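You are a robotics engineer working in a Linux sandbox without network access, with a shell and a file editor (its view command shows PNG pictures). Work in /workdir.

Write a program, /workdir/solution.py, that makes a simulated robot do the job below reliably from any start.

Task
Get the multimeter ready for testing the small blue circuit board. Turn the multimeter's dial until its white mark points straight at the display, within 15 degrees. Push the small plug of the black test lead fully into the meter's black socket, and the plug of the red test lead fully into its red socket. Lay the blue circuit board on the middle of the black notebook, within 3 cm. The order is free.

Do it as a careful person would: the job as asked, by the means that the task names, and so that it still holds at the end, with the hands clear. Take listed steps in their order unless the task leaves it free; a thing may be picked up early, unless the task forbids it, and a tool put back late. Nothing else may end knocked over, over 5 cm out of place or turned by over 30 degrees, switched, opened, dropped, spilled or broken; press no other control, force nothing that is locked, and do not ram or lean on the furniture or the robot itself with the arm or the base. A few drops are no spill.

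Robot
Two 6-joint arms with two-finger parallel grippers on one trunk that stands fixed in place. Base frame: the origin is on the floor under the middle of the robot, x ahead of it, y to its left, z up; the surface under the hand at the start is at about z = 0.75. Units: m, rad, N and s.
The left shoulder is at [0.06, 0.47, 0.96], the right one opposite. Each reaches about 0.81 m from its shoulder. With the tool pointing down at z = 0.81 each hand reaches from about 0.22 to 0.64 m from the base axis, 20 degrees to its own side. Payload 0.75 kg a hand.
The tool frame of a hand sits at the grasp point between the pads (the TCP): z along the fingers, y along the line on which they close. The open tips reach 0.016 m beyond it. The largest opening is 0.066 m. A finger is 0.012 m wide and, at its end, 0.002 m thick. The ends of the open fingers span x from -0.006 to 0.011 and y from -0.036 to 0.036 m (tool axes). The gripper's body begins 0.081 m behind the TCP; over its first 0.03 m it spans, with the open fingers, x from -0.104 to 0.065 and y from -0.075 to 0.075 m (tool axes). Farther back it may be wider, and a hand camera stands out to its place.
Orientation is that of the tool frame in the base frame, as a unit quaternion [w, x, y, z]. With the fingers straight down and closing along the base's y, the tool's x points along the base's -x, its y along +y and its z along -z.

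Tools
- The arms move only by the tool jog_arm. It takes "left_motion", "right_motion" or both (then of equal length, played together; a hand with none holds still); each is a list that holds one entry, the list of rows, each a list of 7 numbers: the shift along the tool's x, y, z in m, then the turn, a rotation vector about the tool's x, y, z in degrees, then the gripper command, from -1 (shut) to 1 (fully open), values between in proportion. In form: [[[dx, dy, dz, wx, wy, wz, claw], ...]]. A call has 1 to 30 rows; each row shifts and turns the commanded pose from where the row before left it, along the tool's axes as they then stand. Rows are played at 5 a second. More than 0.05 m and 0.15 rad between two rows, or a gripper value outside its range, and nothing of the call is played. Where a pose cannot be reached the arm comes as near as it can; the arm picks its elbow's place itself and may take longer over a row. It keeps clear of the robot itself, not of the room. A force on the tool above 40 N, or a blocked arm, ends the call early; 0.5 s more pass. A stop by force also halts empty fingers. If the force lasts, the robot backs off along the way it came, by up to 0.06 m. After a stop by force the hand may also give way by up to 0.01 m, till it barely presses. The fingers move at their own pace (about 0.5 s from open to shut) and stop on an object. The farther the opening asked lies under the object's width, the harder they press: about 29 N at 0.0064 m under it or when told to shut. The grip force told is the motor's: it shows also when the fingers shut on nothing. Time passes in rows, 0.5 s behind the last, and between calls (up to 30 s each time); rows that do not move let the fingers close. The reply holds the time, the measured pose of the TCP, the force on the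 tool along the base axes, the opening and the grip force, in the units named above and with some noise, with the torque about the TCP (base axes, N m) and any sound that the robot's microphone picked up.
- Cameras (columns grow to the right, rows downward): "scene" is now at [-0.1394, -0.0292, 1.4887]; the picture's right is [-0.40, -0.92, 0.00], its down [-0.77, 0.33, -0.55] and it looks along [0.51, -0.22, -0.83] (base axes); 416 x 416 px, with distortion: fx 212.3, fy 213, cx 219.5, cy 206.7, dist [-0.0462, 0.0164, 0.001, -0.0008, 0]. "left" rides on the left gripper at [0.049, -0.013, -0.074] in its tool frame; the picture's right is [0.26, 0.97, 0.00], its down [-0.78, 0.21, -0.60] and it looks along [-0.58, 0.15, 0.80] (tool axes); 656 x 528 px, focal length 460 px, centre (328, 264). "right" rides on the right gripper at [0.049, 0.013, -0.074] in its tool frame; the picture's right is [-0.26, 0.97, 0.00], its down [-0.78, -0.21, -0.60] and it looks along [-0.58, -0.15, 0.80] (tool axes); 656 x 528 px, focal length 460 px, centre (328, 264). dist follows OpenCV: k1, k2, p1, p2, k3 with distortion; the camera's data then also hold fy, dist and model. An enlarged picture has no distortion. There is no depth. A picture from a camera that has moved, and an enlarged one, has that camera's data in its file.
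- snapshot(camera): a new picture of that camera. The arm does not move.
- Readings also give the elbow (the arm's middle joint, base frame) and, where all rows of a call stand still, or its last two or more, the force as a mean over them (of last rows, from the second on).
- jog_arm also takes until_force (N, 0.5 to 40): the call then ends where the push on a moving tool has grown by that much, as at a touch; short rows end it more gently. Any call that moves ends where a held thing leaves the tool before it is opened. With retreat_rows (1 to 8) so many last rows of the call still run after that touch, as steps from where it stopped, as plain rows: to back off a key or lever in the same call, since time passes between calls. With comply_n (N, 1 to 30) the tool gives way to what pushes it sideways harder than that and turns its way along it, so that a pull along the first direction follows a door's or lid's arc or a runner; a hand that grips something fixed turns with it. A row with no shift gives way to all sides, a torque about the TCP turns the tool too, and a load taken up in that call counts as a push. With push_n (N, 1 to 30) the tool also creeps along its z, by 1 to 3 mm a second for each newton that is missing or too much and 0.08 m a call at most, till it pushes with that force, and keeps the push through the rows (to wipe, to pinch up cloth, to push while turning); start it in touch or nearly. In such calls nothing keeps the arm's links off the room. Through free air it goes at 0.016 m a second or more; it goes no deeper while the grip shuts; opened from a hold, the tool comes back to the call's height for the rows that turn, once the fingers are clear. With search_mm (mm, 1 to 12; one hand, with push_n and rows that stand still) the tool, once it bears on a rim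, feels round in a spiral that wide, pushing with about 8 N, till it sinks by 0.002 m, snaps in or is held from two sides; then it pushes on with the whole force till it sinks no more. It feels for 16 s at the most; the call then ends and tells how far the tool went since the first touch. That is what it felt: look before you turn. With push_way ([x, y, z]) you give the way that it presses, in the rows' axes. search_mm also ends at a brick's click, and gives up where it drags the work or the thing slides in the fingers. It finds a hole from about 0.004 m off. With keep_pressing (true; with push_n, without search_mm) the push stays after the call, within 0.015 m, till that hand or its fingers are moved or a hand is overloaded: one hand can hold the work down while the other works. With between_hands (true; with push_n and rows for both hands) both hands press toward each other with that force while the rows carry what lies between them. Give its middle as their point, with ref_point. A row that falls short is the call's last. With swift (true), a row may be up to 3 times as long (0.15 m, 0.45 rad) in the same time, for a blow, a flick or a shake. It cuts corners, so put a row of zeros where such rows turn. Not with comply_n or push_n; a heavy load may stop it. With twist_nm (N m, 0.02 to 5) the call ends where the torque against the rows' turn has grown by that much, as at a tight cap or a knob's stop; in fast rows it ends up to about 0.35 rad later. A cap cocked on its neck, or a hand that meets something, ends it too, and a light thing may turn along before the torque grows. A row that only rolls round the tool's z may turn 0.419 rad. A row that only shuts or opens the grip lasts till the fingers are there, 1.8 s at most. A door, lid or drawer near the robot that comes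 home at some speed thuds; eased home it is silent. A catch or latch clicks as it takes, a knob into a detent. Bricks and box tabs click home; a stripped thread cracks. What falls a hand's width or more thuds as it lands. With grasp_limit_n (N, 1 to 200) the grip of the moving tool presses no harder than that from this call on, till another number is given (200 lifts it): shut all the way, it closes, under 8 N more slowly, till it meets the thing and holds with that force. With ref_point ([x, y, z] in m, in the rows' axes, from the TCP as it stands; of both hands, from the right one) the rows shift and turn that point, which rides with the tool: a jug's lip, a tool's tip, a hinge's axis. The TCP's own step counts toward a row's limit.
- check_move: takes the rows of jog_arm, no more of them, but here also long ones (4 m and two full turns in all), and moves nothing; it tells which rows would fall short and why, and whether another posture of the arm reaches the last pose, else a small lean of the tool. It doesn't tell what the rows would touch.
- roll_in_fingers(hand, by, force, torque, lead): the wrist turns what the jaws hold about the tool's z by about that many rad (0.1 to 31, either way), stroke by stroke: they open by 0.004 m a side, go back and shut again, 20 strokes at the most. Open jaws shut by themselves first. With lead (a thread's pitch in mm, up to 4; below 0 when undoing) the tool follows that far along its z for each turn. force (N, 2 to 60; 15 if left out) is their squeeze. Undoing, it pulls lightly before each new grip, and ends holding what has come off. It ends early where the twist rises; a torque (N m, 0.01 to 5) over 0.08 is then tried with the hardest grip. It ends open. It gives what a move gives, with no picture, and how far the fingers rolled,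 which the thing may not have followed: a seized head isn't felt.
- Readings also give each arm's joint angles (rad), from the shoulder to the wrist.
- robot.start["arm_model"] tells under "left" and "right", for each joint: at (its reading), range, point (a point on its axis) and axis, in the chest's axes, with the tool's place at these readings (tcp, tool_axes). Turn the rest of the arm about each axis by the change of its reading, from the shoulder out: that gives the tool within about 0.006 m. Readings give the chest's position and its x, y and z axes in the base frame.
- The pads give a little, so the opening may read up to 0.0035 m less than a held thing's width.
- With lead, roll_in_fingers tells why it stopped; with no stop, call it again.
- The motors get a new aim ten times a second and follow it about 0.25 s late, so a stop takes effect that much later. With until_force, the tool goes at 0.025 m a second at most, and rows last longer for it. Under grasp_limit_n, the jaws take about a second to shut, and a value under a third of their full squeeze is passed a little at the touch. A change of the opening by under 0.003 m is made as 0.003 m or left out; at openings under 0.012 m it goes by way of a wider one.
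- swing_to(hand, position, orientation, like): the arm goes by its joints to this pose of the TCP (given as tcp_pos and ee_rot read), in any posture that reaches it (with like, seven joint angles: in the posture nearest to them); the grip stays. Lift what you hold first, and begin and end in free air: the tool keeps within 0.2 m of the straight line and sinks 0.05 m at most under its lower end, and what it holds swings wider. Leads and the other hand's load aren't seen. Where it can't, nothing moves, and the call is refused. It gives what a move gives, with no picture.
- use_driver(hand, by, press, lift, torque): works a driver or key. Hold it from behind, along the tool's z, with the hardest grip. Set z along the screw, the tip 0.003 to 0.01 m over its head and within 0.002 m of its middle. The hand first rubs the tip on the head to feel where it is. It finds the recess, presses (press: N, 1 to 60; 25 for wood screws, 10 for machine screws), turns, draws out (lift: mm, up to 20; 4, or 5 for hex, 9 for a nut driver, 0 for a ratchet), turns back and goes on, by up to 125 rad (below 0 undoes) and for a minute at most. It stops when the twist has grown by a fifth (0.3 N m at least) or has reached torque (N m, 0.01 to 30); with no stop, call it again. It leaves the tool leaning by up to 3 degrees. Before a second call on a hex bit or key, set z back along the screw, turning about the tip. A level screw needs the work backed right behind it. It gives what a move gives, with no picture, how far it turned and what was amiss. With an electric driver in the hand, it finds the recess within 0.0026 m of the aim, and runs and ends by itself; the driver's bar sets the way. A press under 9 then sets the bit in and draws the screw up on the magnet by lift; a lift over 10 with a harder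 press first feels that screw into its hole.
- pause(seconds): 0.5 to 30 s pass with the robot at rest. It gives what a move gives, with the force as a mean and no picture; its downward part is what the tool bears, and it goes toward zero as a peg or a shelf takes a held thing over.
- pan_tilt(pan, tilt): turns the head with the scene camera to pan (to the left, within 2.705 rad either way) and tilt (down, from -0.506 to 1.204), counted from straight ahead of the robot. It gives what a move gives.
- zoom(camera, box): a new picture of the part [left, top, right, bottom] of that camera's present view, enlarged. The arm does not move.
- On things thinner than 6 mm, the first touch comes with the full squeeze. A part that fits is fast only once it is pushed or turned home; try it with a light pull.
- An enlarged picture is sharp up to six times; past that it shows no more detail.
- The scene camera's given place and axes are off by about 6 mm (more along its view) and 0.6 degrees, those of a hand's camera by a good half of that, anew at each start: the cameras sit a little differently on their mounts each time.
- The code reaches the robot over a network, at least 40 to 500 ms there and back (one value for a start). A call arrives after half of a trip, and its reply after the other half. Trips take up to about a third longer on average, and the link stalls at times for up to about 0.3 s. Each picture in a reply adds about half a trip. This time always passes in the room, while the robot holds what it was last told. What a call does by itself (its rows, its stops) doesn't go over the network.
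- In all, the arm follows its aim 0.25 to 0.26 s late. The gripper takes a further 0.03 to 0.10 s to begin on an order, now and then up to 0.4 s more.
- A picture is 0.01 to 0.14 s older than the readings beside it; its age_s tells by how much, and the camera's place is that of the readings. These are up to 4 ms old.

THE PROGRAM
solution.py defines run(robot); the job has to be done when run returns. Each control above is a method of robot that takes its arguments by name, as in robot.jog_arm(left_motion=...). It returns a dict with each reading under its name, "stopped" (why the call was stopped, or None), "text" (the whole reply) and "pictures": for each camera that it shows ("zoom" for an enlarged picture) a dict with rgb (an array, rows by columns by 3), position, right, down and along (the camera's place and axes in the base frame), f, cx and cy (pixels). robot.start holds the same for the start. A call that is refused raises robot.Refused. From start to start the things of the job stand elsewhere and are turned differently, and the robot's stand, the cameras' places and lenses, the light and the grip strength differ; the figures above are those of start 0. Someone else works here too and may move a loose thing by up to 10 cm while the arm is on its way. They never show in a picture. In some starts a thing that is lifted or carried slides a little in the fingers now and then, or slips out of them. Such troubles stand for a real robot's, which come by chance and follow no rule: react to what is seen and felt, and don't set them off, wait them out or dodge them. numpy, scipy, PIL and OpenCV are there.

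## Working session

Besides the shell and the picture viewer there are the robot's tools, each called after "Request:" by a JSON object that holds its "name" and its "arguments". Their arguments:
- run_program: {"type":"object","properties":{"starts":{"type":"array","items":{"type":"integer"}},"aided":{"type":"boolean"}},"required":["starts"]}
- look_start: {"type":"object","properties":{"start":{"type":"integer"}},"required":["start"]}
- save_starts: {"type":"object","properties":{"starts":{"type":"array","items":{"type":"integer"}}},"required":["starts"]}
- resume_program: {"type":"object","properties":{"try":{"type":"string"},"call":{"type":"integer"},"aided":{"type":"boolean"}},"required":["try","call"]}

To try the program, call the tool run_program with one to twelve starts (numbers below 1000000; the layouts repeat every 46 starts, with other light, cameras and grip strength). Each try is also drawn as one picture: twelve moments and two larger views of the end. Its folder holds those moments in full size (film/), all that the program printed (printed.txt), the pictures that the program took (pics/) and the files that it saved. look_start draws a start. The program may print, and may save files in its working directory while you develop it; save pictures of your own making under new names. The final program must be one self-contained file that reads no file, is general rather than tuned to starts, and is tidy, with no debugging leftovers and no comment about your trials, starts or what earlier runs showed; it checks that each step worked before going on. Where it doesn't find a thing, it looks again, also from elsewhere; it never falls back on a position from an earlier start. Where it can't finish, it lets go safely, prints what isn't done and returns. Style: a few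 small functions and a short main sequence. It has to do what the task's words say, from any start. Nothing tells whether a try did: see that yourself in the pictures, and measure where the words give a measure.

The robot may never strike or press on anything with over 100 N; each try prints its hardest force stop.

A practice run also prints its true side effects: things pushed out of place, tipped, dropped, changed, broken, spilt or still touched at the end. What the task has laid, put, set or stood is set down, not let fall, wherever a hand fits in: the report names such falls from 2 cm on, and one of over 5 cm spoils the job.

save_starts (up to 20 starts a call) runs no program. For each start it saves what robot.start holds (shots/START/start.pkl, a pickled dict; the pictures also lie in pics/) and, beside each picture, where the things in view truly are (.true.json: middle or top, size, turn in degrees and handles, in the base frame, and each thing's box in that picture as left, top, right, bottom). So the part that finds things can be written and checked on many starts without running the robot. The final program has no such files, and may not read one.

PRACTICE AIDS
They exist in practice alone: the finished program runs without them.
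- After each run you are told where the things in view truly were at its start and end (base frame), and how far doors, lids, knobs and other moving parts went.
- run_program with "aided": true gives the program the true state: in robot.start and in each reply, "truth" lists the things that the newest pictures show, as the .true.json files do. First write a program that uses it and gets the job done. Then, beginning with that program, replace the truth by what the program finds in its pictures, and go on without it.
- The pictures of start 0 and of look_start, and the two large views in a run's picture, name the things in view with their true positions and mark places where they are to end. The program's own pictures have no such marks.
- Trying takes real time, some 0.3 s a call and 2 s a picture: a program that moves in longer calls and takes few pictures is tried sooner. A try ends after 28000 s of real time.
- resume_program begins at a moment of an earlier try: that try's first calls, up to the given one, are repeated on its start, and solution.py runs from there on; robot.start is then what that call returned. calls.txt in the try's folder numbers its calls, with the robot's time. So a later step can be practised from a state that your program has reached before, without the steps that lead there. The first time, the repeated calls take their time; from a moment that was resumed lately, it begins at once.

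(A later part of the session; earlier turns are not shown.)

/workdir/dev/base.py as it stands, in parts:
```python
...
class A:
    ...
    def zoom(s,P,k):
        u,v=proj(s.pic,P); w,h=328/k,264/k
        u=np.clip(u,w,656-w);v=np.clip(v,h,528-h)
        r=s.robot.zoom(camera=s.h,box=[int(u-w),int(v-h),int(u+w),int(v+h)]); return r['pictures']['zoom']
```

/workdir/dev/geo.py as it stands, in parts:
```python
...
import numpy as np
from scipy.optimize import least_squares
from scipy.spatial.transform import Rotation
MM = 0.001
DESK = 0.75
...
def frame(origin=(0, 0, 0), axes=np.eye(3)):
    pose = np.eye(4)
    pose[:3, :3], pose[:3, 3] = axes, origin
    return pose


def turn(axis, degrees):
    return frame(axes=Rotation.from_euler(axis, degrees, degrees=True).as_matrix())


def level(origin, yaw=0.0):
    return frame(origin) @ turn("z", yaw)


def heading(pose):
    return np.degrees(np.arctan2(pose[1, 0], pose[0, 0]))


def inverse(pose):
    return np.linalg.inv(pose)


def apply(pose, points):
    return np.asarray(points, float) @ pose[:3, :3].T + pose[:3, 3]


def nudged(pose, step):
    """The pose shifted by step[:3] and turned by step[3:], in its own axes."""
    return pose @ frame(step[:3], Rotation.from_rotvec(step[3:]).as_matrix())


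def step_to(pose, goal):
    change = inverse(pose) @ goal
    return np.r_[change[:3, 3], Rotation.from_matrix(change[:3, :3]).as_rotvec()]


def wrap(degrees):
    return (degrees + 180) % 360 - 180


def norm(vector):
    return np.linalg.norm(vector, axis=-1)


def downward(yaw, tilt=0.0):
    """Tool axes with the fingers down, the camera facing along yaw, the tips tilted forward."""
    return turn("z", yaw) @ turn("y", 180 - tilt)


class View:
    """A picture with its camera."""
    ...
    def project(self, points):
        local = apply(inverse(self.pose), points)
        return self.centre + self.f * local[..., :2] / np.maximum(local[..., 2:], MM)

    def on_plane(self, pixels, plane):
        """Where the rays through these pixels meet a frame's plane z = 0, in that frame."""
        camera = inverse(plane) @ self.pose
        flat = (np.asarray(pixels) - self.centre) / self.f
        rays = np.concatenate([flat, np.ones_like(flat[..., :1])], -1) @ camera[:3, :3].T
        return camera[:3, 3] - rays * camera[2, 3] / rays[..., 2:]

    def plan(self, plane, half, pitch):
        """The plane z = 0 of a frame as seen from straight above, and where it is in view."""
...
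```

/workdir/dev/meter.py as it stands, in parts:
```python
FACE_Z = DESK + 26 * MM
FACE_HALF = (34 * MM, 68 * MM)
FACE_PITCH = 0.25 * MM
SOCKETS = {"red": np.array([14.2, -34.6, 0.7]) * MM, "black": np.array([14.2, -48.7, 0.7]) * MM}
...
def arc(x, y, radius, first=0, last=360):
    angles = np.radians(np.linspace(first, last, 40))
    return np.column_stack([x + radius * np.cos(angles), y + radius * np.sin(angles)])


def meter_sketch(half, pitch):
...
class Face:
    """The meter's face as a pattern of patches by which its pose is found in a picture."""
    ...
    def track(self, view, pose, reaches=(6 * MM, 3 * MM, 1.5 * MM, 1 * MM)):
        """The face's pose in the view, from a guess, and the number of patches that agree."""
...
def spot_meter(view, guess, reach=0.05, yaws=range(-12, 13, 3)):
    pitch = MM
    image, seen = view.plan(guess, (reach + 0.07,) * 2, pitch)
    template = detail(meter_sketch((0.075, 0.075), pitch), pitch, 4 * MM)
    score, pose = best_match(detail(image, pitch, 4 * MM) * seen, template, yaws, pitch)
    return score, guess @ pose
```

```bash
cd /workdir; cat > dev/arm.py <<'E'


JOINTS = [0, 1, 3, 4, 5, 6]
OPENING = 66 * MM
TIP = np.array([2.8, 0.0, 16.0]) * MM
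TIP_CORNERS = np.array([[7.9, -34.0, 16.0], [7.9, 34.0, 16.0]]) * MM


class Arm:
    """One arm. `pose` is where its tool truly is, `told` where the motors say it is."""

    def __init__(self, robot, name):
        self.robot, self.name = robot, name
        model = robot.start["arm_model"][name]
        chest = frame(robot.start["chest position"], np.transpose(robot.start["chest axes"]))
        self.zero = np.array(model["at"])[JOINTS]
        self.limits = np.array(model["range"])[JOINTS]
        self.points = apply(chest, np.array(model["point"])[JOINTS])
        axes = np.array(model["axis"])[JOINTS] @ chest[:3, :3].T
        self.axes = axes / norm(axes)[:, None]
        self.tool = chest @ frame(model["tcp"], Rotation.from_matrix(np.transpose(model["tool_axes"])).as_matrix())
        self.offsets, self.mount = np.zeros(6), np.zeros(3)
        self.leads = np.array([[-3, -22, -10, -3, -3, -4], [3, 10, 6, 4, 3, 3]]) * 0.001
        self.read(robot.start)
        self.command, self.claw = self.told, 1.0
        self.lens = View(robot.start["pictures"][name])
        self.lens.pose = inverse(self.told) @ self.lens.pose

    def read(self, reply):
        w, x, y, z = reply[self.name + "_ee_rot"]
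        self.told = frame(reply[self.name + "_tcp_pos"], Rotation.from_quat([x, y, z, w]).as_matrix())
        self.q = np.array(reply[self.name + "_joint angles"])[JOINTS]
        self.width = reply[self.name + "_width"]
        self.force = np.array(reply[self.name + "_ft_force"])
        self.reply = reply

    def forward(self, q):
        """The tool's pose at these joint angles, and the Jacobian in the tool's axes."""
        pose, axes, points = np.eye(4), [], []
        for axis, point, angle in zip(self.axes, self.points, q - self.zero):
            axes.append(pose[:3, :3] @ axis)
            points.append(apply(pose, point))
            rotation = cv2.Rodrigues(axis * angle)[0]
            pose = pose @ frame(point - rotation @ point, rotation)
        pose = pose @ self.tool
        shifts = np.cross(axes, pose[:3, 3] - points)
        return pose, np.hstack([shifts @ pose[:3, :3], np.array(axes) @ pose[:3, :3]]).T

    def error(self, q, offsets):
        return inverse(self.forward(q)[0]) @ self.forward(q + offsets)[0]

    @property
    def pose(self):
        return self.told @ self.error(self.q, self.offsets)

    def joints_for(self, goal):
        """Elbow-up joint angles for a pose, or None where it is out of reach."""
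        out = goal[:3, 3] - 0.2 * goal[:3, 2] - self.points[1]
        bearing = np.degrees(np.arctan2(out[1], out[0]))
        if norm(out) > 0.602:
            return None
        q = np.array([np.radians(bearing) * self.axes[0, 2], 0.5, 1.2, 0.0, 1.3, 0.0])
        q[5] = np.radians(wrap(heading(goal) - 180 - bearing)) * -self.axes[0, 2]
        for _ in range(30):
            pose, jacobian = self.forward(q)
            miss = step_to(pose, goal)
            if norm(miss) < 1e-5:
                inside = (q > self.limits[:, 0] + 0.05) & (q < self.limits[:, 1] - 0.05)
                return q if inside.all() else None
            q += np.clip(np.linalg.solve(jacobian, miss), -0.3, 0.3)
        return None

    def play(self, poses, **options):
        rows = []
        for pose in poses:
            step = step_to(self.command, pose)
            rows.append([*step[:3].tolist(), *np.degrees(step[3:]).tolist(), float(self.claw)])
            self.command = pose
        for first in range(0, len(rows), 30):
            self.read(self.robot.jog_arm(**{self.name + "_motion": [rows[first:first + 30]]}, **options))
            if self.reply["stopped"]:
                return False
        return True

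    def travel(self, goal, stride=0.04):
        """Goes straight to a pose through free air, with the wrist turning the way it can."""
        start, q = self.command, self.joints_for(goal) - self.offsets
        end = self.forward(q)[0]
        for count in range(1, 120):
            shares = np.arange(1, count + 1) / count
            poses = [frame(start[:3, 3] + (end - start)[:3, 3] * share,
                           self.forward(self.q + (q - self.q) * share)[0][:3, :3]) for share in shares]
            steps = np.array([step_to(a, b) for a, b in zip([start] + poses, poses)])
            if norm(steps[:, :3]).max() < stride and norm(steps[:, 3:]).max() < 0.14:
                return self.play(poses)

    def glide(self, goal, stride=0.01, **options):
        """A short straight move in which each joint's command leads it by its friction."""
        jacobian = self.forward(self.q)[1]
        miss = step_to(self.pose, goal)
        change = np.linalg.solve(jacobian, step_to(self.told, self.told @ self.error(self.q, self.offsets)
                                                   @ nudged(np.eye(4), miss) @ inverse(self.error(self.q, self.offsets))))
        moving, side = abs(change) > 0.0006 / np.array([1, 1, 0.7, 0.3, 0.3, 0.1]), (change > 0).astype(int)
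        lead = np.linalg.solve(jacobian, step_to(self.told, self.command))
        lead[moving] = self.leads[side, range(6)][moving]
        start = nudged(self.told, jacobian @ lead)
        count = int(max(norm(miss[:3]) / stride, norm(miss[3:]) / 0.1)) + 1
        poses = [nudged(start, jacobian @ change * k / count) for k in range(count + 1)]
        done = self.play(poses, **options)
        if done:
            lead = np.linalg.solve(self.forward(self.q)[1], step_to(self.told, self.command))
            self.leads[side[moving], moving] = lead[moving]
        return done

    def settle(self, goal, within=0.5 * MM, tries=8):
        for _ in range(tries):
            miss = step_to(self.pose, goal)
            trace("settle", np.round(miss * 1e3, 1), np.round(self.leads * 1e3).astype(int).tolist())
            if norm(miss[:3]) < within and norm(miss[3:]) < 40 * within:
                return True
            self.glide(goal)
        return False

    def grip(self, width, **options):
        self.claw = np.clip(2 * width / OPENING - 1, -1, 1)
        self.play([self.command] * 3, **options)

    def look(self, point=None, zoom=1.0):
        """A picture from the hand's camera, whole or enlarged round a point."""
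        if point is None:
            picture = self.robot.snapshot(camera=self.name)["pictures"][self.name]
        else:
            half = self.lens.size / zoom / 2
            middle = self.lens.project(apply(inverse(self.pose), point) - self.mount)
            middle = np.clip(middle, half, self.lens.size - half)
            corners = np.int32([*(middle - half), *(middle + half)]).tolist()
            picture = self.robot.zoom(camera=self.name, box=corners)["pictures"]["zoom"]
        view = View(picture)
        view.pose = self.pose @ frame(self.mount) @ inverse(self.told) @ view.pose
        return view

    def find_mount(self, views):
        """Finds the camera's shift on its mount from the open fingertips in several pictures."""
        bright = np.max([view.rgb.mean(-1) for view in views], 0)
        bright = cv2.resize(cv2.GaussianBlur(bright, (0, 0), 0.7), None, fx=4, fy=4)
        pixels = np.dstack(np.indices(bright.shape)[::-1]) / 4 - 0.375
        corners = []
        for corner in TIP_CORNERS:
            expected = self.lens.project(corner)
            outward = expected - self.lens.project(corner * [0.5, 1.1, 0.7])
            near = norm(pixels - expected) < 55
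            finger = pixels[near & (bright < np.mean(np.percentile(bright[near], [5, 60])))]
            corners.append(finger[np.argmax(finger @ outward)])
        fit = least_squares(lambda shift: (self.lens.project(TIP_CORNERS - shift) - corners).ravel(), np.zeros(3))
        trace("mount", self.name, np.round(fit.x * 1e3, 1), np.round(fit.fun, 1))
        return fit.x

    def find_offsets(self, sights, meter):
        """Fits the joints' offsets so that all sights (q, told, meter from the tool) show one level meter."""
        def misses(x):
            pose = meter @ level(x[6:9], np.degrees(x[9]))
            steps = [step_to(pose, told @ self.error(q, x[:6]) @ seen) for q, told, seen in sights]
            prior = np.r_[x[:6] / [0.008, 0.01, 0.015, 0.05, 0.05, 0.05], (pose[2, 3] - FACE_Z) / MM]
            return np.r_[np.ravel(np.divide(steps, [0.7 * MM] * 3 + [0.006] * 3)), prior]

        fit = least_squares(misses, np.zeros(10), loss="soft_l1")
        trace("offsets", np.round(fit.x * 1e3, 1), np.round(abs(fit.fun[:-7]).reshape(-1, 6).max(1), 1))
        return fit.x[:6], meter @ level(fit.x[6:9], np.degrees(fit.x[9]))
E
cat > dev/dbg.py <<'E'


def trace(*words):
    print(*words)


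def show(pose):
    return f"{np.round(pose[:3, 3] * 1e3, 1)} yaw {heading(pose):.1f} z {np.round(pose[:3, 2], 3)}"
E
cat > a10.py <<'E'
exec(''.join(open(f'dev/{n}.py').read() for n in ('geo','dbg','meter','arm')))
import pickle,glob
from PIL import Image
class R: pass
for run,n,m in [('006_start3','left',[1,-2,1]),('006_start3','right',[-7,-4,5]),('006_start7','left',[0,2,-1]),('006_start7','right',[6,-2,-4])]:
    D=pickle.load(open(f'runs/{run}/log.pkl','rb'));r=R();r.start=D['start'];a=Arm(r,n)
    fs=sorted(glob.glob(f'runs/{run}/pics/*_{n}.png'))[1:16]
    vs=[View(dict(r.start['pictures'][n],rgb=np.array(Image.open(f).convert('RGB')))) for f in fs]
    print(m)
    a.find_mount(vs[5:9]);a.mount=a.find_mount(vs[:4])
    E=[e for e in D['log'] if e['arm']==n and e['n']>=8 and e['tag'][0]!='j']
    S=[(e['q'],e['pose'],frame(a.mount)@inverse(e['pose'])@e['T']) for e in E]
    o,T=a.find_offsets(S,D['T0']);print(show(T))
    o,T=a.find_offsets([S[k] for k in (0,4,11)],D['T0']);print(show(T))
    print(np.array([step_to(T,told@a.error(q,o)@seen) for q,told,seen in S]).std(0).round(4))
E
python3 a10.py
```

```text
[1, -2, 1]
mount left [  6.8  -8.9 -15.3] [-1.3  5.1  1.4 -5.5]
mount left [ -0.8  -5.  -10.1] [ -5.7  22.4   6.3 -24.7]
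offsets [ -0.5   8.  -16.1   1.9  -2.4 104.4  -2.2  -3.8  12.3  53.1] [3.  2.5 5.6 3.  6.7 4.9 3.7 8.9 4.3 7.  2.3 3.2 4.4 2.2 4.3 6.9 5.5 4.5
 3.6]
[284.  -20.8 788.3] yaw 98.0 z [0. 0. 1.]
offsets [ -0.1  29.  -11.4   2.9 -33.   97.1  -7.8  -6.8   0.8  50.4] [3.6 4.1 8.8]
[287.4 -26.2 776.8] yaw 97.9 z [0. 0. 1.]
[0.0029 0.0034 0.0017 0.0078 0.0092 0.0051]
[-7, -4, 5]
mount right [  2.3   7.7 -20. ] [ 0.3  1.1 -0.3 -1. ]
mount right [ -0.8   5.6 -16.8] [-1.5 -5.9  1.4  5.4]
offsets [-1.000e-01  3.310e+01 -4.260e+01 -9.000e-01  2.320e+01  1.744e+02
  4.500e+00  1.100e+00  1.640e+01 -1.294e+02] [ 2.9  6.8  3.9 11.5  5.7  9.3 17.8  4.2 14.4  5.7  3.4 12.2  6.1  9.9
 15.3 11.2 13.8  1.8  9.8]
[278.6 -14.6 792.4] yaw 87.6 z [0. 0. 1.]
offsets [  0.1  38.2   2.1   0.  -26.   68.5   2.1  10.7   0.8 -20.6] [3.  4.1 9.2]
[269.2 -17.8 776.8] yaw 93.8 z [0. 0. 1.]
[0.008  0.0077 0.0018 0.0063 0.0073 0.0068]
[0, 2, -1]
mount left [  9.6  -8.5 -20.4] [ 0.2 -0.9 -0.2  0.9]
mount left [-0.3  2.2  0.7] [-0.2  0.6  0.2 -0.7]
offsets [  0.1  -3.1  15.6 -24.7 -35.5  -5.5   1.3  -6.2  -0.7  -3.6] [1.2 1.2 0.9 1.  1.4 1.3 1.3 1.  0.7 1.1 2.  1.1 2.1 1.5 1.1]
[370.   -9.  775.3] yaw 95.8 z [0. 0. 1.]
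offsets [  0.1  -1.   10.2 -24.8 -35.9  -9.6   0.3  -7.2  -0.1  -9.6] [1.5 0.9 0.8]
[371.2  -9.9 775.9] yaw 95.5 z [0. 0. 1.]
[0.0005 0.0004 0.0005 0.0056 0.0061 0.0028]
[6, -2, -4]
mount right [ 5.7 -1.7 -3.7] [-0.1 -0.3  0.1  0.3]
mount right [ -0.2  -0.3 -10.8] [ -9.  -35.3   8.1  32. ]
offsets [  0.3   7.2  -2.2 -22.7  11.4  10.2  -0.2  -3.9   3.2 -14. ] [ 5.3  3.4  6.4  4.6  9.6  7.3 11.3 11.3 15.2  3.   3.   8.6  6.6  9.7
 13.8  4.9  5.5]
[367.9 -10.8 779.2] yaw 95.2 z [0. 0. 1.]
offsets [  0.    3.9  14.3 -21.3  -3.3  32.3   0.8  -5.6   0.  -36.9] [ 1.2 11.9 12.3]
[369.5  -9.6 776. ] yaw 93.9 z [0. 0. 1.]
[0.004  0.0046 0.0021 0.0065 0.0057 0.0056]
```

```bash
cd /workdir; cat > dev/shape.py <<'E'


def ring(radius, level, axis=2, lift=0.0):
    """A circle round the z axis (or, raised by lift, round the x axis), given in mm."""
    x, y = arc(0, 0, radius, 0, 351).T
    points = [x, y, 0 * x + level] if axis == 2 else [0 * x + level, x, y + lift]
    return np.column_stack(points) * MM


def finger_parts(width):
    """The two fingers as convex point sets in the tool's frame."""
    half = width / MM / 2 + 1
    slices = [(-2.3, 7.9, 2.0, 16), (-12.3, 17.9, 18.0, -29)]
    finger = np.array([[x, half + y, z] for front, back, thick, z in slices
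                       for x in (front, back) for y in (0, thick)]) * MM
    return [finger * [1, -1, 1], finger]


def hull_of(view, points):
    pixels = view.project(points)
    order = cv2.convexHull(np.float32(pixels), returnPoints=False).ravel()
    return np.r_[order, order[0]], pixels


def covered(view, parts, pixels, margin=0.0):
    """Which pixels lie within the outline of one of the convex parts."""
    inside = np.zeros(pixels.shape[:-1], bool)
    for part in parts:
        order, corners = hull_of(view, part)
        edges = np.diff(corners[order], axis=0)
        normals = edges[:, ::-1] * [1, -1] / (norm(edges)[:, None] + 1e-9)
        inside |= (pixels @ normals.T - np.sum(corners[order[:-1]] * normals, 1)).max(-1) < margin
    return inside


def outline(view, pose, parts, hiders=(), count=60):
    """Points of a body that form its outline in a view, and the outward normals there."""
    placed = [apply(pose, part) for part in parts]
    points, normals = [], []
    for k, part in enumerate(parts):
        order, corners = hull_of(view, placed[k])
        edges = np.diff(corners[order], axis=0)
        lengths = np.r_[0, np.cumsum(norm(edges))]
        stations = (np.arange(count) + 0.5) / count * lengths[-1]
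        edge = edges[np.searchsorted(lengths, stations) - 1]
        on = np.column_stack([np.interp(stations, lengths, column) for column in part[order].T])
        pixels = view.project(apply(pose, on))
        free = ~covered(view, placed[:k] + placed[k + 1:], pixels, 1) & ~covered(view, hiders, pixels, 3)
        free &= ((pixels > 2) & (pixels < view.size - 3)).all(1)
        points.append(on[free])
        normals.append((edge[:, ::-1] * [1, -1] / norm(edge)[:, None])[free])
    return np.vstack(points), np.vstack(normals)


def edges_near(shade, pixels, normals, reach):
    """How far along each normal the shade falls off most steeply, and by how much."""
    along = np.linspace(-reach, reach, 41)
    spots = np.float32(pixels[:, None] + normals[:, None] * along[:, None])
    profile = cv2.remap(shade, spots, None, cv2.INTER_LINEAR, borderMode=cv2.BORDER_REPLICATE)
    fall = -gaussian_filter1d(profile, 1.5, order=1, mode="nearest") * 3.8
    peak = np.argmax(fall * np.exp(-0.5 * (along / reach) ** 2), 1).clip(1, 39)
    low, top, high = (fall[range(len(peak)), peak + k] for k in (-1, 0, 1))
    fine = np.clip((low - high) / (2 * np.minimum(low - 2 * top + high, -1e-6)), -1, 1)
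    return along[peak] + fine * reach / 20, np.clip(top, 0, None)


def fit_outline(view, shade, guess, parts, spread, reaches, hiders=()):
    """Moves a body from its guessed pose, by about `spread` at most, till its outline lies on the
    edges of `shade` (1 on the body, 0 off it). Gives the pose and the share of outline that fits."""
    pose = guess
    scale = view.f / norm(apply(guess, parts[0][0]) - view.pose[:3, 3])
    for reach in np.multiply(reaches, scale):
        points, normals = outline(view, pose, parts, hiders)
        if len(points) < 10:
            return guess, 0.0
        pixels = view.project(apply(pose, points))
        smooth = cv2.GaussianBlur(shade, (0, 0), max(0.6, reach / 20))
        shifts, strength = edges_near(smooth, pixels, normals, max(reach, 5))
        weight = np.clip(strength / 0.25 - 0.3, 0, 1)

        def off(step):
            return np.sum((view.project(apply(nudged(pose, step), points)) - pixels) * normals, 1) - shifts

        def misses(step):
            soft = np.arcsinh(off(step) / (reach / 8)) * weight
            return np.r_[soft, step_to(guess, nudged(pose, step)) / spread]

        step = least_squares(misses, np.zeros(6), x_scale=np.array(spread), max_nfev=15).x
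        fits = np.mean((abs(off(step)) < max(0.25 * MM * scale, 1.2)) * weight)
        pose = nudged(pose, step)
    return pose, fits
E
sed -i 's/^from scipy.optimize/from scipy.ndimage import gaussian_filter1d\nfrom scipy.optimize/' dev/geo.py
cat >> dev/dbg.py <<'E'


def draw(view, pose, parts, hiders=(), image=None, colour=(0, 255, 0)):
    image = np.ascontiguousarray(np.clip(view.rgb, 0, 255).astype(np.uint8)) if image is None else image
    points, normals = outline(view, pose, parts, hiders)
    for p in view.project(apply(pose, points)):
        cv2.circle(image, np.int32(p * 8), 10, colour, -1, cv2.LINE_AA, 3)
    return image
E
python3 - <<'E'
s=open('/workdir/dev/arm.py').read()
a=s.index('        bright = np.max([view');b=s.index('    def find_offsets')
s=s[:a]+'''        bright = np.log(np.max([view.rgb.mean(-1) for view in views], 0) + 25)
        tips = [np.vstack([part[:4], (part[:4] + part[4:]) / 2]) for part in finger_parts(OPENING)]
        roots = [np.vstack([0.55 * part[:4] + 0.45 * part[4:], part[4:]]) for part in finger_parts(OPENING)]
        fits = [fit_outline(self.lens, -bright, frame(start), tips, [0.01] * 3 + [0.001] * 3,
                            np.array([6, 4, 2, 1, 1]) * MM, roots)
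                for start in np.array([[0, 0, 0], [0, -4, 0], [0, 4, 0], [-4, 0, 0], [4, 0, 0]]) * MM]
        pose, share = max(fits, key=lambda fit: fit[1])
        trace("mount", self.name, np.round(-pose[:3, 3] * 1e3, 1), np.round([f[1] for f in fits], 2))
        return -pose[:3, 3]

'''+s[b:]
s=s.replace('TIP_CORNERS = np.array([[7.9, -34.0, 16.0], [7.9, 34.0, 16.0]]) * MM\n','')
open('/workdir/dev/arm.py','w').write(s)
E
cat > a10.py <<'E'
exec(''.join(open(f'dev/{n}.py').read() for n in ('geo','dbg','meter','shape','arm')))
np.set_printoptions(suppress=True,linewidth=200)
import pickle,glob
from PIL import Image
class R: pass
out=[]
for run,n,m in [('006_start3','left',[1,-2,1]),('006_start3','right',[-7,-4,5]),('006_start7','left',[0,2,-1]),('006_start7','right',[6,-2,-4])]:
    D=pickle.load(open(f'runs/{run}/log.pkl','rb'));r=R();r.start=D['start'];a=Arm(r,n)
    fs=sorted(glob.glob(f'runs/{run}/pics/*_{n}.png'))[1:16]
    vs=[View(dict(r.start['pictures'][n],rgb=np.array(Image.open(f).convert('RGB')))) for f in fs]
    print(m)
    a.find_mount(vs[5:9]);a.find_mount(vs[:4]);a.mount=a.find_mount(vs)
    a.lens.rgb=np.max([v.rgb for v in vs],0)
    out.append(draw(a.lens,frame(-a.mount),finger_parts(OPENING))[60:460])
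    E=[e for e in D['log'] if e['arm']==n and e['n']>=8 and e['tag'][0]!='j']
    S=[(e['q'],e['pose'],frame(a.mount)@inverse(e['pose'])@e['T']) for e in E]
    o,T=a.find_offsets(S,D['T0']);print(show(T))
    o,T=a.find_offsets([S[k] for k in (0,4,11)],D['T0']);print(show(T))
    print(np.array([step_to(T,told@a.error(q,o)@seen) for q,told,seen in S]).std(0).round(4))
Image.fromarray(np.vstack([np.hstack(out[:2]),np.hstack(out[2:])])).save('pics/m.png')
E
python3 a10.py
```

```text
[1, -2, 1]
mount left [ 0.9 -0.7  0.6] [0.86 0.86 0.86 0.86 0.86]
mount left [ 0.8 -0.7  0.7] [0.84 0.84 0.84 0.84 0.84]
mount left [ 0.9 -0.7  0.6] [0.86 0.86 0.86 0.86 0.86]
offsets [ -0.1   5.4  -5.6   0.2 -13.2  50.8  -1.6  -4.8   0.3   0.5] [0.9 0.3 0.6 1.  1.5 1.8 1.2 2.8 2.1 2.2 0.6 0.4 1.4 1.3 1.1 2.6 0.7 0.8 0.7]
[284.9 -20.1 776.3] yaw 95.0 z [0. 0. 1.]
offsets [ -0.    2.3   0.9   1.  -17.2  61.   -0.7  -4.7  -0.   12.2] [0.8 1.1 0.3]
[284.8 -19.3 776. ] yaw 95.7 z [0. 0. 1.]
[0.0006 0.0004 0.0003 0.0052 0.0077 0.0024]
[-7, -4, 5]
mount right [-6.9 -4.1  3.4] [0.67 0.3  0.82 0.27 0.82]
mount right [-6.9 -4.1  3.4] [0.6  0.25 0.74 0.17 0.74]
mount right [-6.9 -4.1  3.5] [0.85 0.25 0.86 0.25 0.85]
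offsets [ 0.1  0.1  1.3 -5.8  3.4 39.   0.1 -0.3  0.6  4.4] [0.8 1.1 0.5 0.9 3.5 0.9 1.3 2.  0.8 1.9 1.1 1.  2.  0.8 0.5 1.6 2.  0.7 1.1]
[280.3 -18.9 776.6] yaw 95.3 z [0. 0. 1.]
offsets [ 0.1  1.6  0.6 -6.3  1.5 35.5  0.5 -0.6  0.2  7.9] [0.6 3.4 0.9]
[280.6 -18.5 776.2] yaw 95.5 z [0. 0. 1.]
[0.0003 0.0003 0.0004 0.003  0.0082 0.0015]
[0, 2, -1]
mount left [-0.3  2.2  0.4] [0.97 0.97 0.97 0.97 0.97]
mount left [-0.3  2.2  0.5] [0.97 0.97 0.97 0.97 0.97]
mount left [-0.3  2.2  0.5] [0.97 0.97 0.97 0.97 0.97]
offsets [  0.1  -2.6  15.  -24.7 -35.2  -5.3   1.4  -6.2  -0.6  -3.4] [1.1 1.2 0.9 0.9 1.3 1.3 1.3 1.  0.7 1.1 2.  1.1 2.1 1.5 1.1]
[370.   -9.  775.4] yaw 95.8 z [0. 0. 1.]
offsets [  0.1  -0.7  10.3 -24.9 -36.1  -9.6   0.3  -7.2  -0.1  -9.7] [1.5 0.8 0.9]
[371.1 -10.  775.9] yaw 95.4 z [0. 0. 1.]
[0.0004 0.0003 0.0005 0.0056 0.0061 0.0028]
[6, -2, -4]
mount right [ 5.7 -1.8 -3.6] [0.8 0.8 0.8 0.8 0.8]
mount right [ 5.6 -1.7 -3.4] [0.75 0.75 0.75 0.75 0.75]
mount right [ 5.7 -1.7 -3.5] [0.81 0.81 0.81 0.81 0.81]
offsets [ -0.1   2.5  -7.  -23.2  19.4  -0.3  -2.7  -2.7   0.2  -4.3] [1.4 0.6 0.9 1.7 1.  1.4 1.  1.1 0.8 0.7 1.4 1.1 1.9 0.9 0.4 0.5 1.5]
[367.  -13.4 776.2] yaw 95.8 z [0. 0. 1.]
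offsets [ -0.   -3.2   2.9 -21.9  14.5  -4.4  -3.1  -1.9  -0.1  -0.5] [0.9 0.6 1.1]
[366.2 -13.9 775.9] yaw 96.0 z [0. 0. 1.]
[0.0006 0.0006 0.0005 0.0037 0.0041 0.0023]
```

View /workdir/pics/m.png

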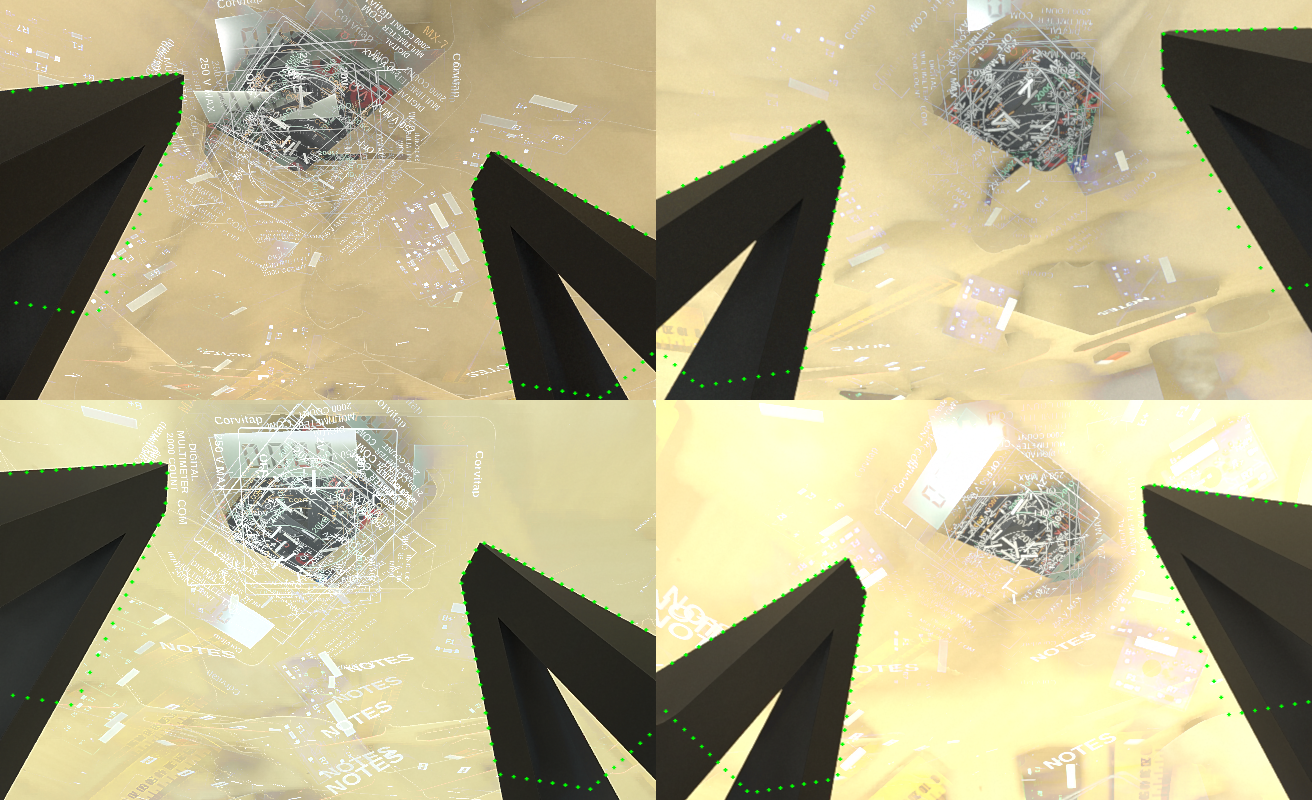

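```bash
cd /workdir; sed -i 's/(-12.3, 17.9, 18.0, -29)/(-11.0, 17.9, 18.0, -29)/' dev/shape.py
cat > dev/plug.py <<'E'


PLUG = [np.vstack([ring(4.5, 0), ring(4.5, 15)]),
        np.vstack([ring(3.3, 2, 0, 11), ring(3.3, 9, 0, 11), ring(2.2, 16.5, 0, 11)])]
STANCES = [np.eye(4), frame([0, 0, 4.5 * MM]) @ turn("x", 90), frame([0, 0, 4.5 * MM]) @ turn("x", -90)]


def shade_of(rgb, colour):
    """1 where a picture has the colour, 0 where it has not."""
    red, green, blue = np.moveaxis(cv2.GaussianBlur(rgb, (0, 0), 0.6) + 12, -1, 0)
    redness = np.clip(((red - green) / (red + green) - 0.13) / 0.2, 0, 1)
    if colour == "red":
        return redness
    if colour == "blue":
        return np.clip(((blue - red) / (blue + red) - 0.1) / 0.15, 0, 1)
    desk = np.percentile(red, 85)
    return np.clip((0.62 - red / desk) / 0.3, 0, 1) * (1 - redness)


def silhouette(view, parts, origin, scale, size):
    mask = np.zeros(size[::-1], np.uint8)
    for part in parts:
        order, pixels = hull_of(view, part)
        cv2.fillConvexPoly(mask, np.int32((pixels[order] - origin) * scale * 16), 255, cv2.LINE_AA, 4)
    return mask.astype(np.float32) / 255


def spot_body(view, shade, place, parts, stances, yaws, span, rim):
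    """Poses near a place at which a body's silhouette fits the shade, best first, with scores."""
    pitch = rim / 4
    scale = norm(place - view.pose[:3, 3]) / view.f / pitch
    small = cv2.resize(shade, None, fx=scale, fy=scale, interpolation=cv2.INTER_AREA)
    side = int(span / pitch)
    small = cv2.copyMakeBorder(small, *[side] * 4, cv2.BORDER_CONSTANT, value=0)
    origin = view.project(place) - side / scale
    found = []
    for stance in stances:
        for yaw in yaws:
            placed = [apply(level(place, yaw) @ stance, part) for part in parts]
            mask = silhouette(view, placed, origin, scale, (2 * side + 1,) * 2)
            around = cv2.dilate(mask, cv2.getStructuringElement(cv2.MORPH_ELLIPSE, (9, 9))) - mask
            scores = cv2.matchTemplate(small, mask / mask.sum() - around / around.sum(), cv2.TM_CCORR)
            _, score, _, pixel = cv2.minMaxLoc(scores)
            spot = view.on_plane((np.array(pixel) + 0.5) / scale - 0.5, frame(place))
            found.append((score, level(place + spot, yaw) @ stance))
    return sorted(found, key=lambda entry: -entry[0])
E
cat > dev/e5.py <<'E'


import pickle
from PIL import Image
np.set_printoptions(suppress=True,linewidth=200)
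N=[0]
def save(img,tag):
    N[0]+=1;Image.fromarray(np.clip(img,0,255).astype(np.uint8)).save(f'd{N[0]:02d}_{tag}.png')
VIEWS=[]
def keep(tag,v,**k):
    VIEWS.append(dict(tag=tag,rgb=v.rgb.astype(np.uint8),pose=v.pose,f=v.f,centre=v.centre,**k));pickle.dump(VIEWS,open('views.pkl','wb'))
def truth(r,name):
    return [t for t in r['truth'] if t['name']==name]
def park(a):
    s=1 if a.name=='left' else -1
    a.travel(frame([0.25,0.30*s,1.0])@downward(-45*s))
def calibrate(a,T0):
    F=Face(meter_sketch(FACE_HALF,FACE_PITCH))
    sh=a.points[1];b=np.degrees(np.arctan2(T0[1,3]-sh[1],T0[0,3]-sh[0]));out=np.array([np.cos(np.radians(b)),np.sin(np.radians(b)),0])
    S=[];V=[]
    for dy,tilt in [(60,-10),(0,-10),(-60,-10),(-40,15),(0,15),(40,15)]:
        for back in np.arange(0,0.12,0.01):
            g=frame(T0[:3,3]-back*out)@downward(b+dy,tilt)@frame([0.045,0,-0.09])
            if a.joints_for(g) is not None: break
        a.travel(g);v=a.look();V.append(v);s,T=spot_meter(v,T0);T,n=F.track(v,T)
        trace(dy,tilt,back,round(s,2),n)
        if n>=8: S.append((a.q,a.told,inverse(a.pose)@T,v,T,n))
    a.mount=a.find_mount(V)
    best=max(S,key=lambda s:s[5]);F=Face(best[3].plan(best[4],FACE_HALF,FACE_PITCH)[0])
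    a.offsets,T=a.find_offsets([(q,told,frame(a.mount)@seen) for q,told,seen,*_ in S],T0)
    return T,F
def see_plug(a,colour,guess,zoom,tag):
    v=a.look(apply(guess,[0.004,0,0.008]),zoom);sh=shade_of(v.rgb,colour)
    f=spot_body(v,sh,guess[:3,3],PLUG,STANCES[:1],range(0,360,12),0.03,0.002)
    hid=[apply(a.pose,p) for p in finger_parts(a.width)]
    P,fit=fit_outline(v,sh,f[0][1],PLUG,[.003,.003,.001,.05,.05,.2],np.array([2,1.2,.7,.5])*MM,hid)
    trace(tag,round(f[0][0],2),round(fit,2),show(P));save(draw(v,P,PLUG,hid),tag);keep(tag,v,P=P,tool=a.pose,width=a.width,colour=colour)
    return P
def see_held(a,colour,H,tag,zoom=4):
    P=a.pose@H
    v=a.look(apply(P,[0.002,0,0.006]),zoom);sh=shade_of(v.rgb,colour)
    hid=[apply(a.pose,p) for p in finger_parts(a.width)]
    P,fit=fit_outline(v,sh,P,PLUG,[.002,.001,.002,.02,.1,.1],np.array([2,1.2,.7,.5])*MM,hid)
    H=inverse(a.pose)@P
    trace(tag,round(fit,2),'in hand',show(H),'width',a.width);save(draw(v,P,PLUG,hid),tag);keep(tag,v,P=P,tool=a.pose,width=a.width,colour=colour)
    return H
def tell(a,tag):
    r=a.reply
    trace(tag,r['stopped'],show(a.pose),a.force,r[a.name+'_width'],r[a.name+'_gripper_force'],[l for l in r['text'].split('\n') if not l.startswith(('left','right','chest','head','clock'))])
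def run(robot):
    arms=[Arm(robot,'left'),Arm(robot,'right')]
    d=truth(robot.start,'range dial')[0];m=truth(robot.start,'multimeter')[0];p=truth(robot.start,'test lead plug')[0]
    T0=level([*d['pivot'][:2],FACE_Z],m['yaw'])
    for a in arms: park(a)
    a=arms[0];colour='red'
    T,F=calibrate(a,T0);trace(show(T))
    P=level([*p['centre'][:2],DESK],p['yaw']+180)@frame([-0.006,0,0])
    tilt=20
    def grasp(P): return level(P[:3,3],heading(P))@frame([0,0,0.007])@downward(180,tilt)@frame(-TIP)
    a.travel(grasp(P)@frame([0,0,-0.05]));P=see_plug(a,colour,P,3,'far')
    a.grip(0.03)
    a.travel(grasp(P)@frame([0,0,-0.025]));a.glide(grasp(P)@frame([0,0,-0.015]));P=see_plug(a,colour,P,3,'near')
    a.settle(grasp(P));P=see_plug(a,colour,P,4,'at');a.settle(grasp(P))
    H=inverse(a.pose)@P;trace('H',show(H))
    a.grip(0);tell(a,'shut');H=see_held(a,colour,H,'shut')
    a.glide(frame([0,0,0.045])@a.pose);tell(a,'lifted');H=see_held(a,colour,H,'lifted')
    b=arms[1]
    b.travel(frame(a.pose[:3,3]+[-0.03,-0.17,0.04])@downward(80,40));save(b.look(a.pose[:3,3]-[0,0,.02],3).rgb,'side')
    park(b)
    def goal(T,h,yaw=90): return T@level(SOCKETS[colour]+[0,0,h],yaw)@inverse(H)
    a.travel(goal(T,0.02));v=a.look();T,n=F.track(v,T);trace(n,show(T));save(v.rgb,'over');keep('over',v,T=T)
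    a.settle(goal(T,0.004));v=a.look();T,n=F.track(v,T);trace(n,show(T));H=see_held(a,colour,H,'above')
    a.settle(goal(T,0.003));v=a.look();T,n=F.track(v,T);trace(n,show(inverse(T@frame(SOCKETS[colour]))@a.pose@H))
    for h in (0,-0.003,-0.006,-0.01,-0.015,-0.02,-0.03,-0.04):
        dz=0.003 if h>-0.007 else 0.005
        if h==0: a.glide(goal(T,0))
        else: a.play([frame([0,0,-dz])@a.command])
        tell(a,f'push {h}')
        v=a.look();T1,n=F.track(v,T);H=see_held(a,colour,H,'push');trace(n,'meter',show(T1),'plug',show(inverse(T1@frame(SOCKETS[colour]))@a.pose@H))
        if a.reply['stopped']: break
    a.grip(0.02);a.glide(frame([0,0,0.05])@a.pose);a.grip(0.066)
    save(a.look(apply(T,SOCKETS[colour]),3).rgb,'end')
    r=robot.snapshot(camera='left');trace(truth(r,'test lead plug'))
E
cat > mk.sh <<'E'
#!/bin/bash
cd /workdir/dev; cat geo.py dbg.py meter.py shape.py arm.py plug.py "$@" > ../solution.py; python3 -m py_compile ../solution.py
E
chmod +x mk.sh; ./mk.sh e5.py
```

```text
(no output)
```

Request:
{"name": "run_program", "arguments": {"starts": [1], "aided": true}}

```text
start 1: the program ran to its end; ended at 100 s after 94 calls; force stops 0; side effects: none; picture: runs/007_start1/film.png
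truly, at the start (base frame, m): range dial middle [0.417, 0.065, 0.78], turned to 45.0 degrees (shut 0.0, open 270.0); multimeter middle [0.417, 0.069, 0.763], turned 4.0 degrees; test lead plug middle [0.38, -0.029, 0.757], turned -94.0 degrees; salvaged circuit board middle [0.42, -0.127, 0.754], turned -109.0 degrees; notebook middle [0.583, -0.048, 0.756], turned -89.0 degrees; test probe middle [0.341, -0.21, 0.756], turned -90.0 degrees; spare circuit board middle [0.42, -0.19, 0.754], turned -90.0 degrees; test lead middle [0.35, 0.198, 0.752]; test probe middle [0.403, 0.24, 0.755], turned -89.0 degrees; ruler middle [0.476, -0.31, 0.751], turned -90.0 degrees; glass fuse middle [0.542, -0.253, 0.757], turned -98.0 degrees; small battery middle [0.529, 0.188, 0.759], turned -78.0 degrees; case screw middle [0.552, 0.107, 0.756], turned 50.0 degrees; small battery middle [0.511, 0.246, 0.759], turned -87.0 degrees; case screw middle [0.566, 0.097, 0.756], turned -50.0 degrees; steel parts dish middle [0.35, -0.43, 0.771], turned -90.0 degrees
truly, at the end (base frame, m): range dial middle [0.414, 0.066, 0.78], turned to 45.0 degrees (shut 0.0, open 270.0); multimeter middle [0.414, 0.07, 0.763], turned 2.0 degrees; test lead plug middle [0.424, 0.023, 0.783], turned -81.0 degrees; salvaged circuit board middle [0.42, -0.127, 0.754], turned -109.0 degrees; notebook middle [0.583, -0.048, 0.756], turned -89.0 degrees; case screw middle [0.552, 0.107, 0.756], turned 50.0 degrees; screw tray middle [0.575, 0.1, 0.756], turned -94.0 degrees; case screw middle [0.579, 0.106, 0.756], turned 5.0 degrees; case screw middle [0.594, 0.094, 0.756], turned -10.0 degrees; test lead middle [0.353, 0.203, 0.755]; small battery middle [0.529, 0.188, 0.759], turned -78.0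 degrees; spare circuit board middle [0.42, -0.19, 0.754], turned -90.0 degrees; test probe middle [0.403, 0.24, 0.755], turned -89.0 degrees; test probe middle [0.341, -0.21, 0.756], turned -90.0 degrees; test lead middle [0.226, -0.034, 0.684]; small battery middle [0.511, 0.246, 0.759], turned -87.0 degrees
truly, parts that move: range dial turns from 0 (shut) to 270 (open) degrees: 45 at the start, 45 to 45 on the way, 45 at the end
[-0.01  -0.375 -0.927] [ 16.8 -13.6  -0.2] 0.0078 27.8 []
push 0.65 in hand [ 7.7 -0.8 18.1] yaw -0.7 z [-0.128 -0.039 -0.991] width 0.0078
26 meter [406.9  49.5 776.7] yaw 1.2 z [0.001 0.005 1.   ] plug [ 0.2 -4.7  5.6] yaw 89.1 z [-0.026  0.248  0.968]
push -0.003 None [422.7   9.9 803. ] yaw 89.2 z [-0.008 -0.377 -0.926] [13.7 -8.3  3.8] 0.0078 27.6 []
push 0.54 in hand [ 7.9 -1.  17.3] yaw -0.1 z [-0.106 -0.039 -0.994] width 0.0078
26 meter [406.9  49.3 776.9] yaw 1.2 z [0.002 0.004 1.   ] plug [-0.2 -4.2  6.3] yaw 88.1 z [-0.03   0.274  0.961]
push -0.006 None [421.2   8.1 803.1] yaw 89.1 z [-0.008 -0.38  -0.925] [ 8.7 -4.8  5. ] 0.0078 28.2 []
push 0.53 in hand [ 8.8 -1.3 14.7] yaw 1.2 z [-0.061 -0.05  -0.997] width 0.0078
27 meter [406.9  49.  777.3] yaw 1.1 z [0.004 0.004 1.   ] plug [-1.9 -4.   8.1] yaw 86.6 z [-0.041  0.32   0.947]
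push -0.01 None [418.8   4.8 803. ] yaw 88.6 z [-0.007 -0.385 -0.923] [1.  1.5 7.6] 0.0078 27.7 []
push 0.67 in hand [ 7.8 -0.4 18.8] yaw -1.4 z [-0.169 -0.021 -0.985] width 0.0078
26 meter [407.1  48.9 777.1] yaw 1.1 z [0.003 0.003 1.   ] plug [-3.7 -9.8  4.7] yaw 89.0 z [-0.017  0.221  0.975]
push -0.015 None [419.6   4.4 802.8] yaw 88.7 z [-0.003 -0.39  -0.921] [ 0.9  2.2 10.2] 0.0078 28.0 []
push 0.67 in hand [ 7.  -0.7 20.4] yaw -2.4 z [-0.206  0.029 -0.978] width 0.0078
24 meter [407.2  48.8 777.2] yaw 1.1 z [0.004 0.003 1.   ] plug [ -3.3 -11.5   3.3] yaw 90.0 z [0.027 0.188 0.982]
push -0.02 None [420.6   2.9 802.6] yaw 88.7 z [ 0.002 -0.396 -0.918] [ 0.8  1.8 13.3] 0.0078 28.3 []
push 0.68 in hand [ 7.1 -0.7 20.9] yaw -2.9 z [-0.25   0.068 -0.966] width 0.0078
24 meter [407.9  48.  777.1] yaw 1.3 z [0.004 0.003 1.   ] plug [ -3.1 -12.5   2.6] yaw 90.4 z [0.06  0.147 0.987]
push -0.03 None [420.7   1.5 802.7] yaw 88.7 z [ 0.005 -0.401 -0.916] [ 0.8  0.  16.2] 0.0078 28.4 []
push 0.67 in hand [ 6.8 -1.  22.1] yaw -4.6 z [-0.295  0.1   -0.95 ] width 0.0078
25 meter [407.7  47.1 778. ] yaw 1.3 z [ 0.005 -0.012  1.   ] plug [ -3.1 -13.8   1.7] yaw 92.0 z [0.087 0.119 0.989]
push -0.04 None [420.8  -0.2 802.9] yaw 88.6 z [ 0.007 -0.407 -0.913] [-7.8  9.9 21. ] 0.0077 27.8 []
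push 0.7 in hand [ 6.5 -0.5 22.9] yaw -4.4 z [-0.315  0.1   -0.944] width 0.0077
25 meter [408.3  45.4 781.2] yaw 1.4 z [ 0.004 -0.067  0.998] plug [ -3.1 -14.6   0.7] yaw 91.7 z [0.087 0.159 0.983]
[{'name': 'test lead plug', 'centre': [0.424, 0.023, 0.783], 'size': [0.021, 0.009, 0.015], 'yaw': -81.0, 'tilt': 6, 'foot_top_z': [0.775, 0.792]}]
```

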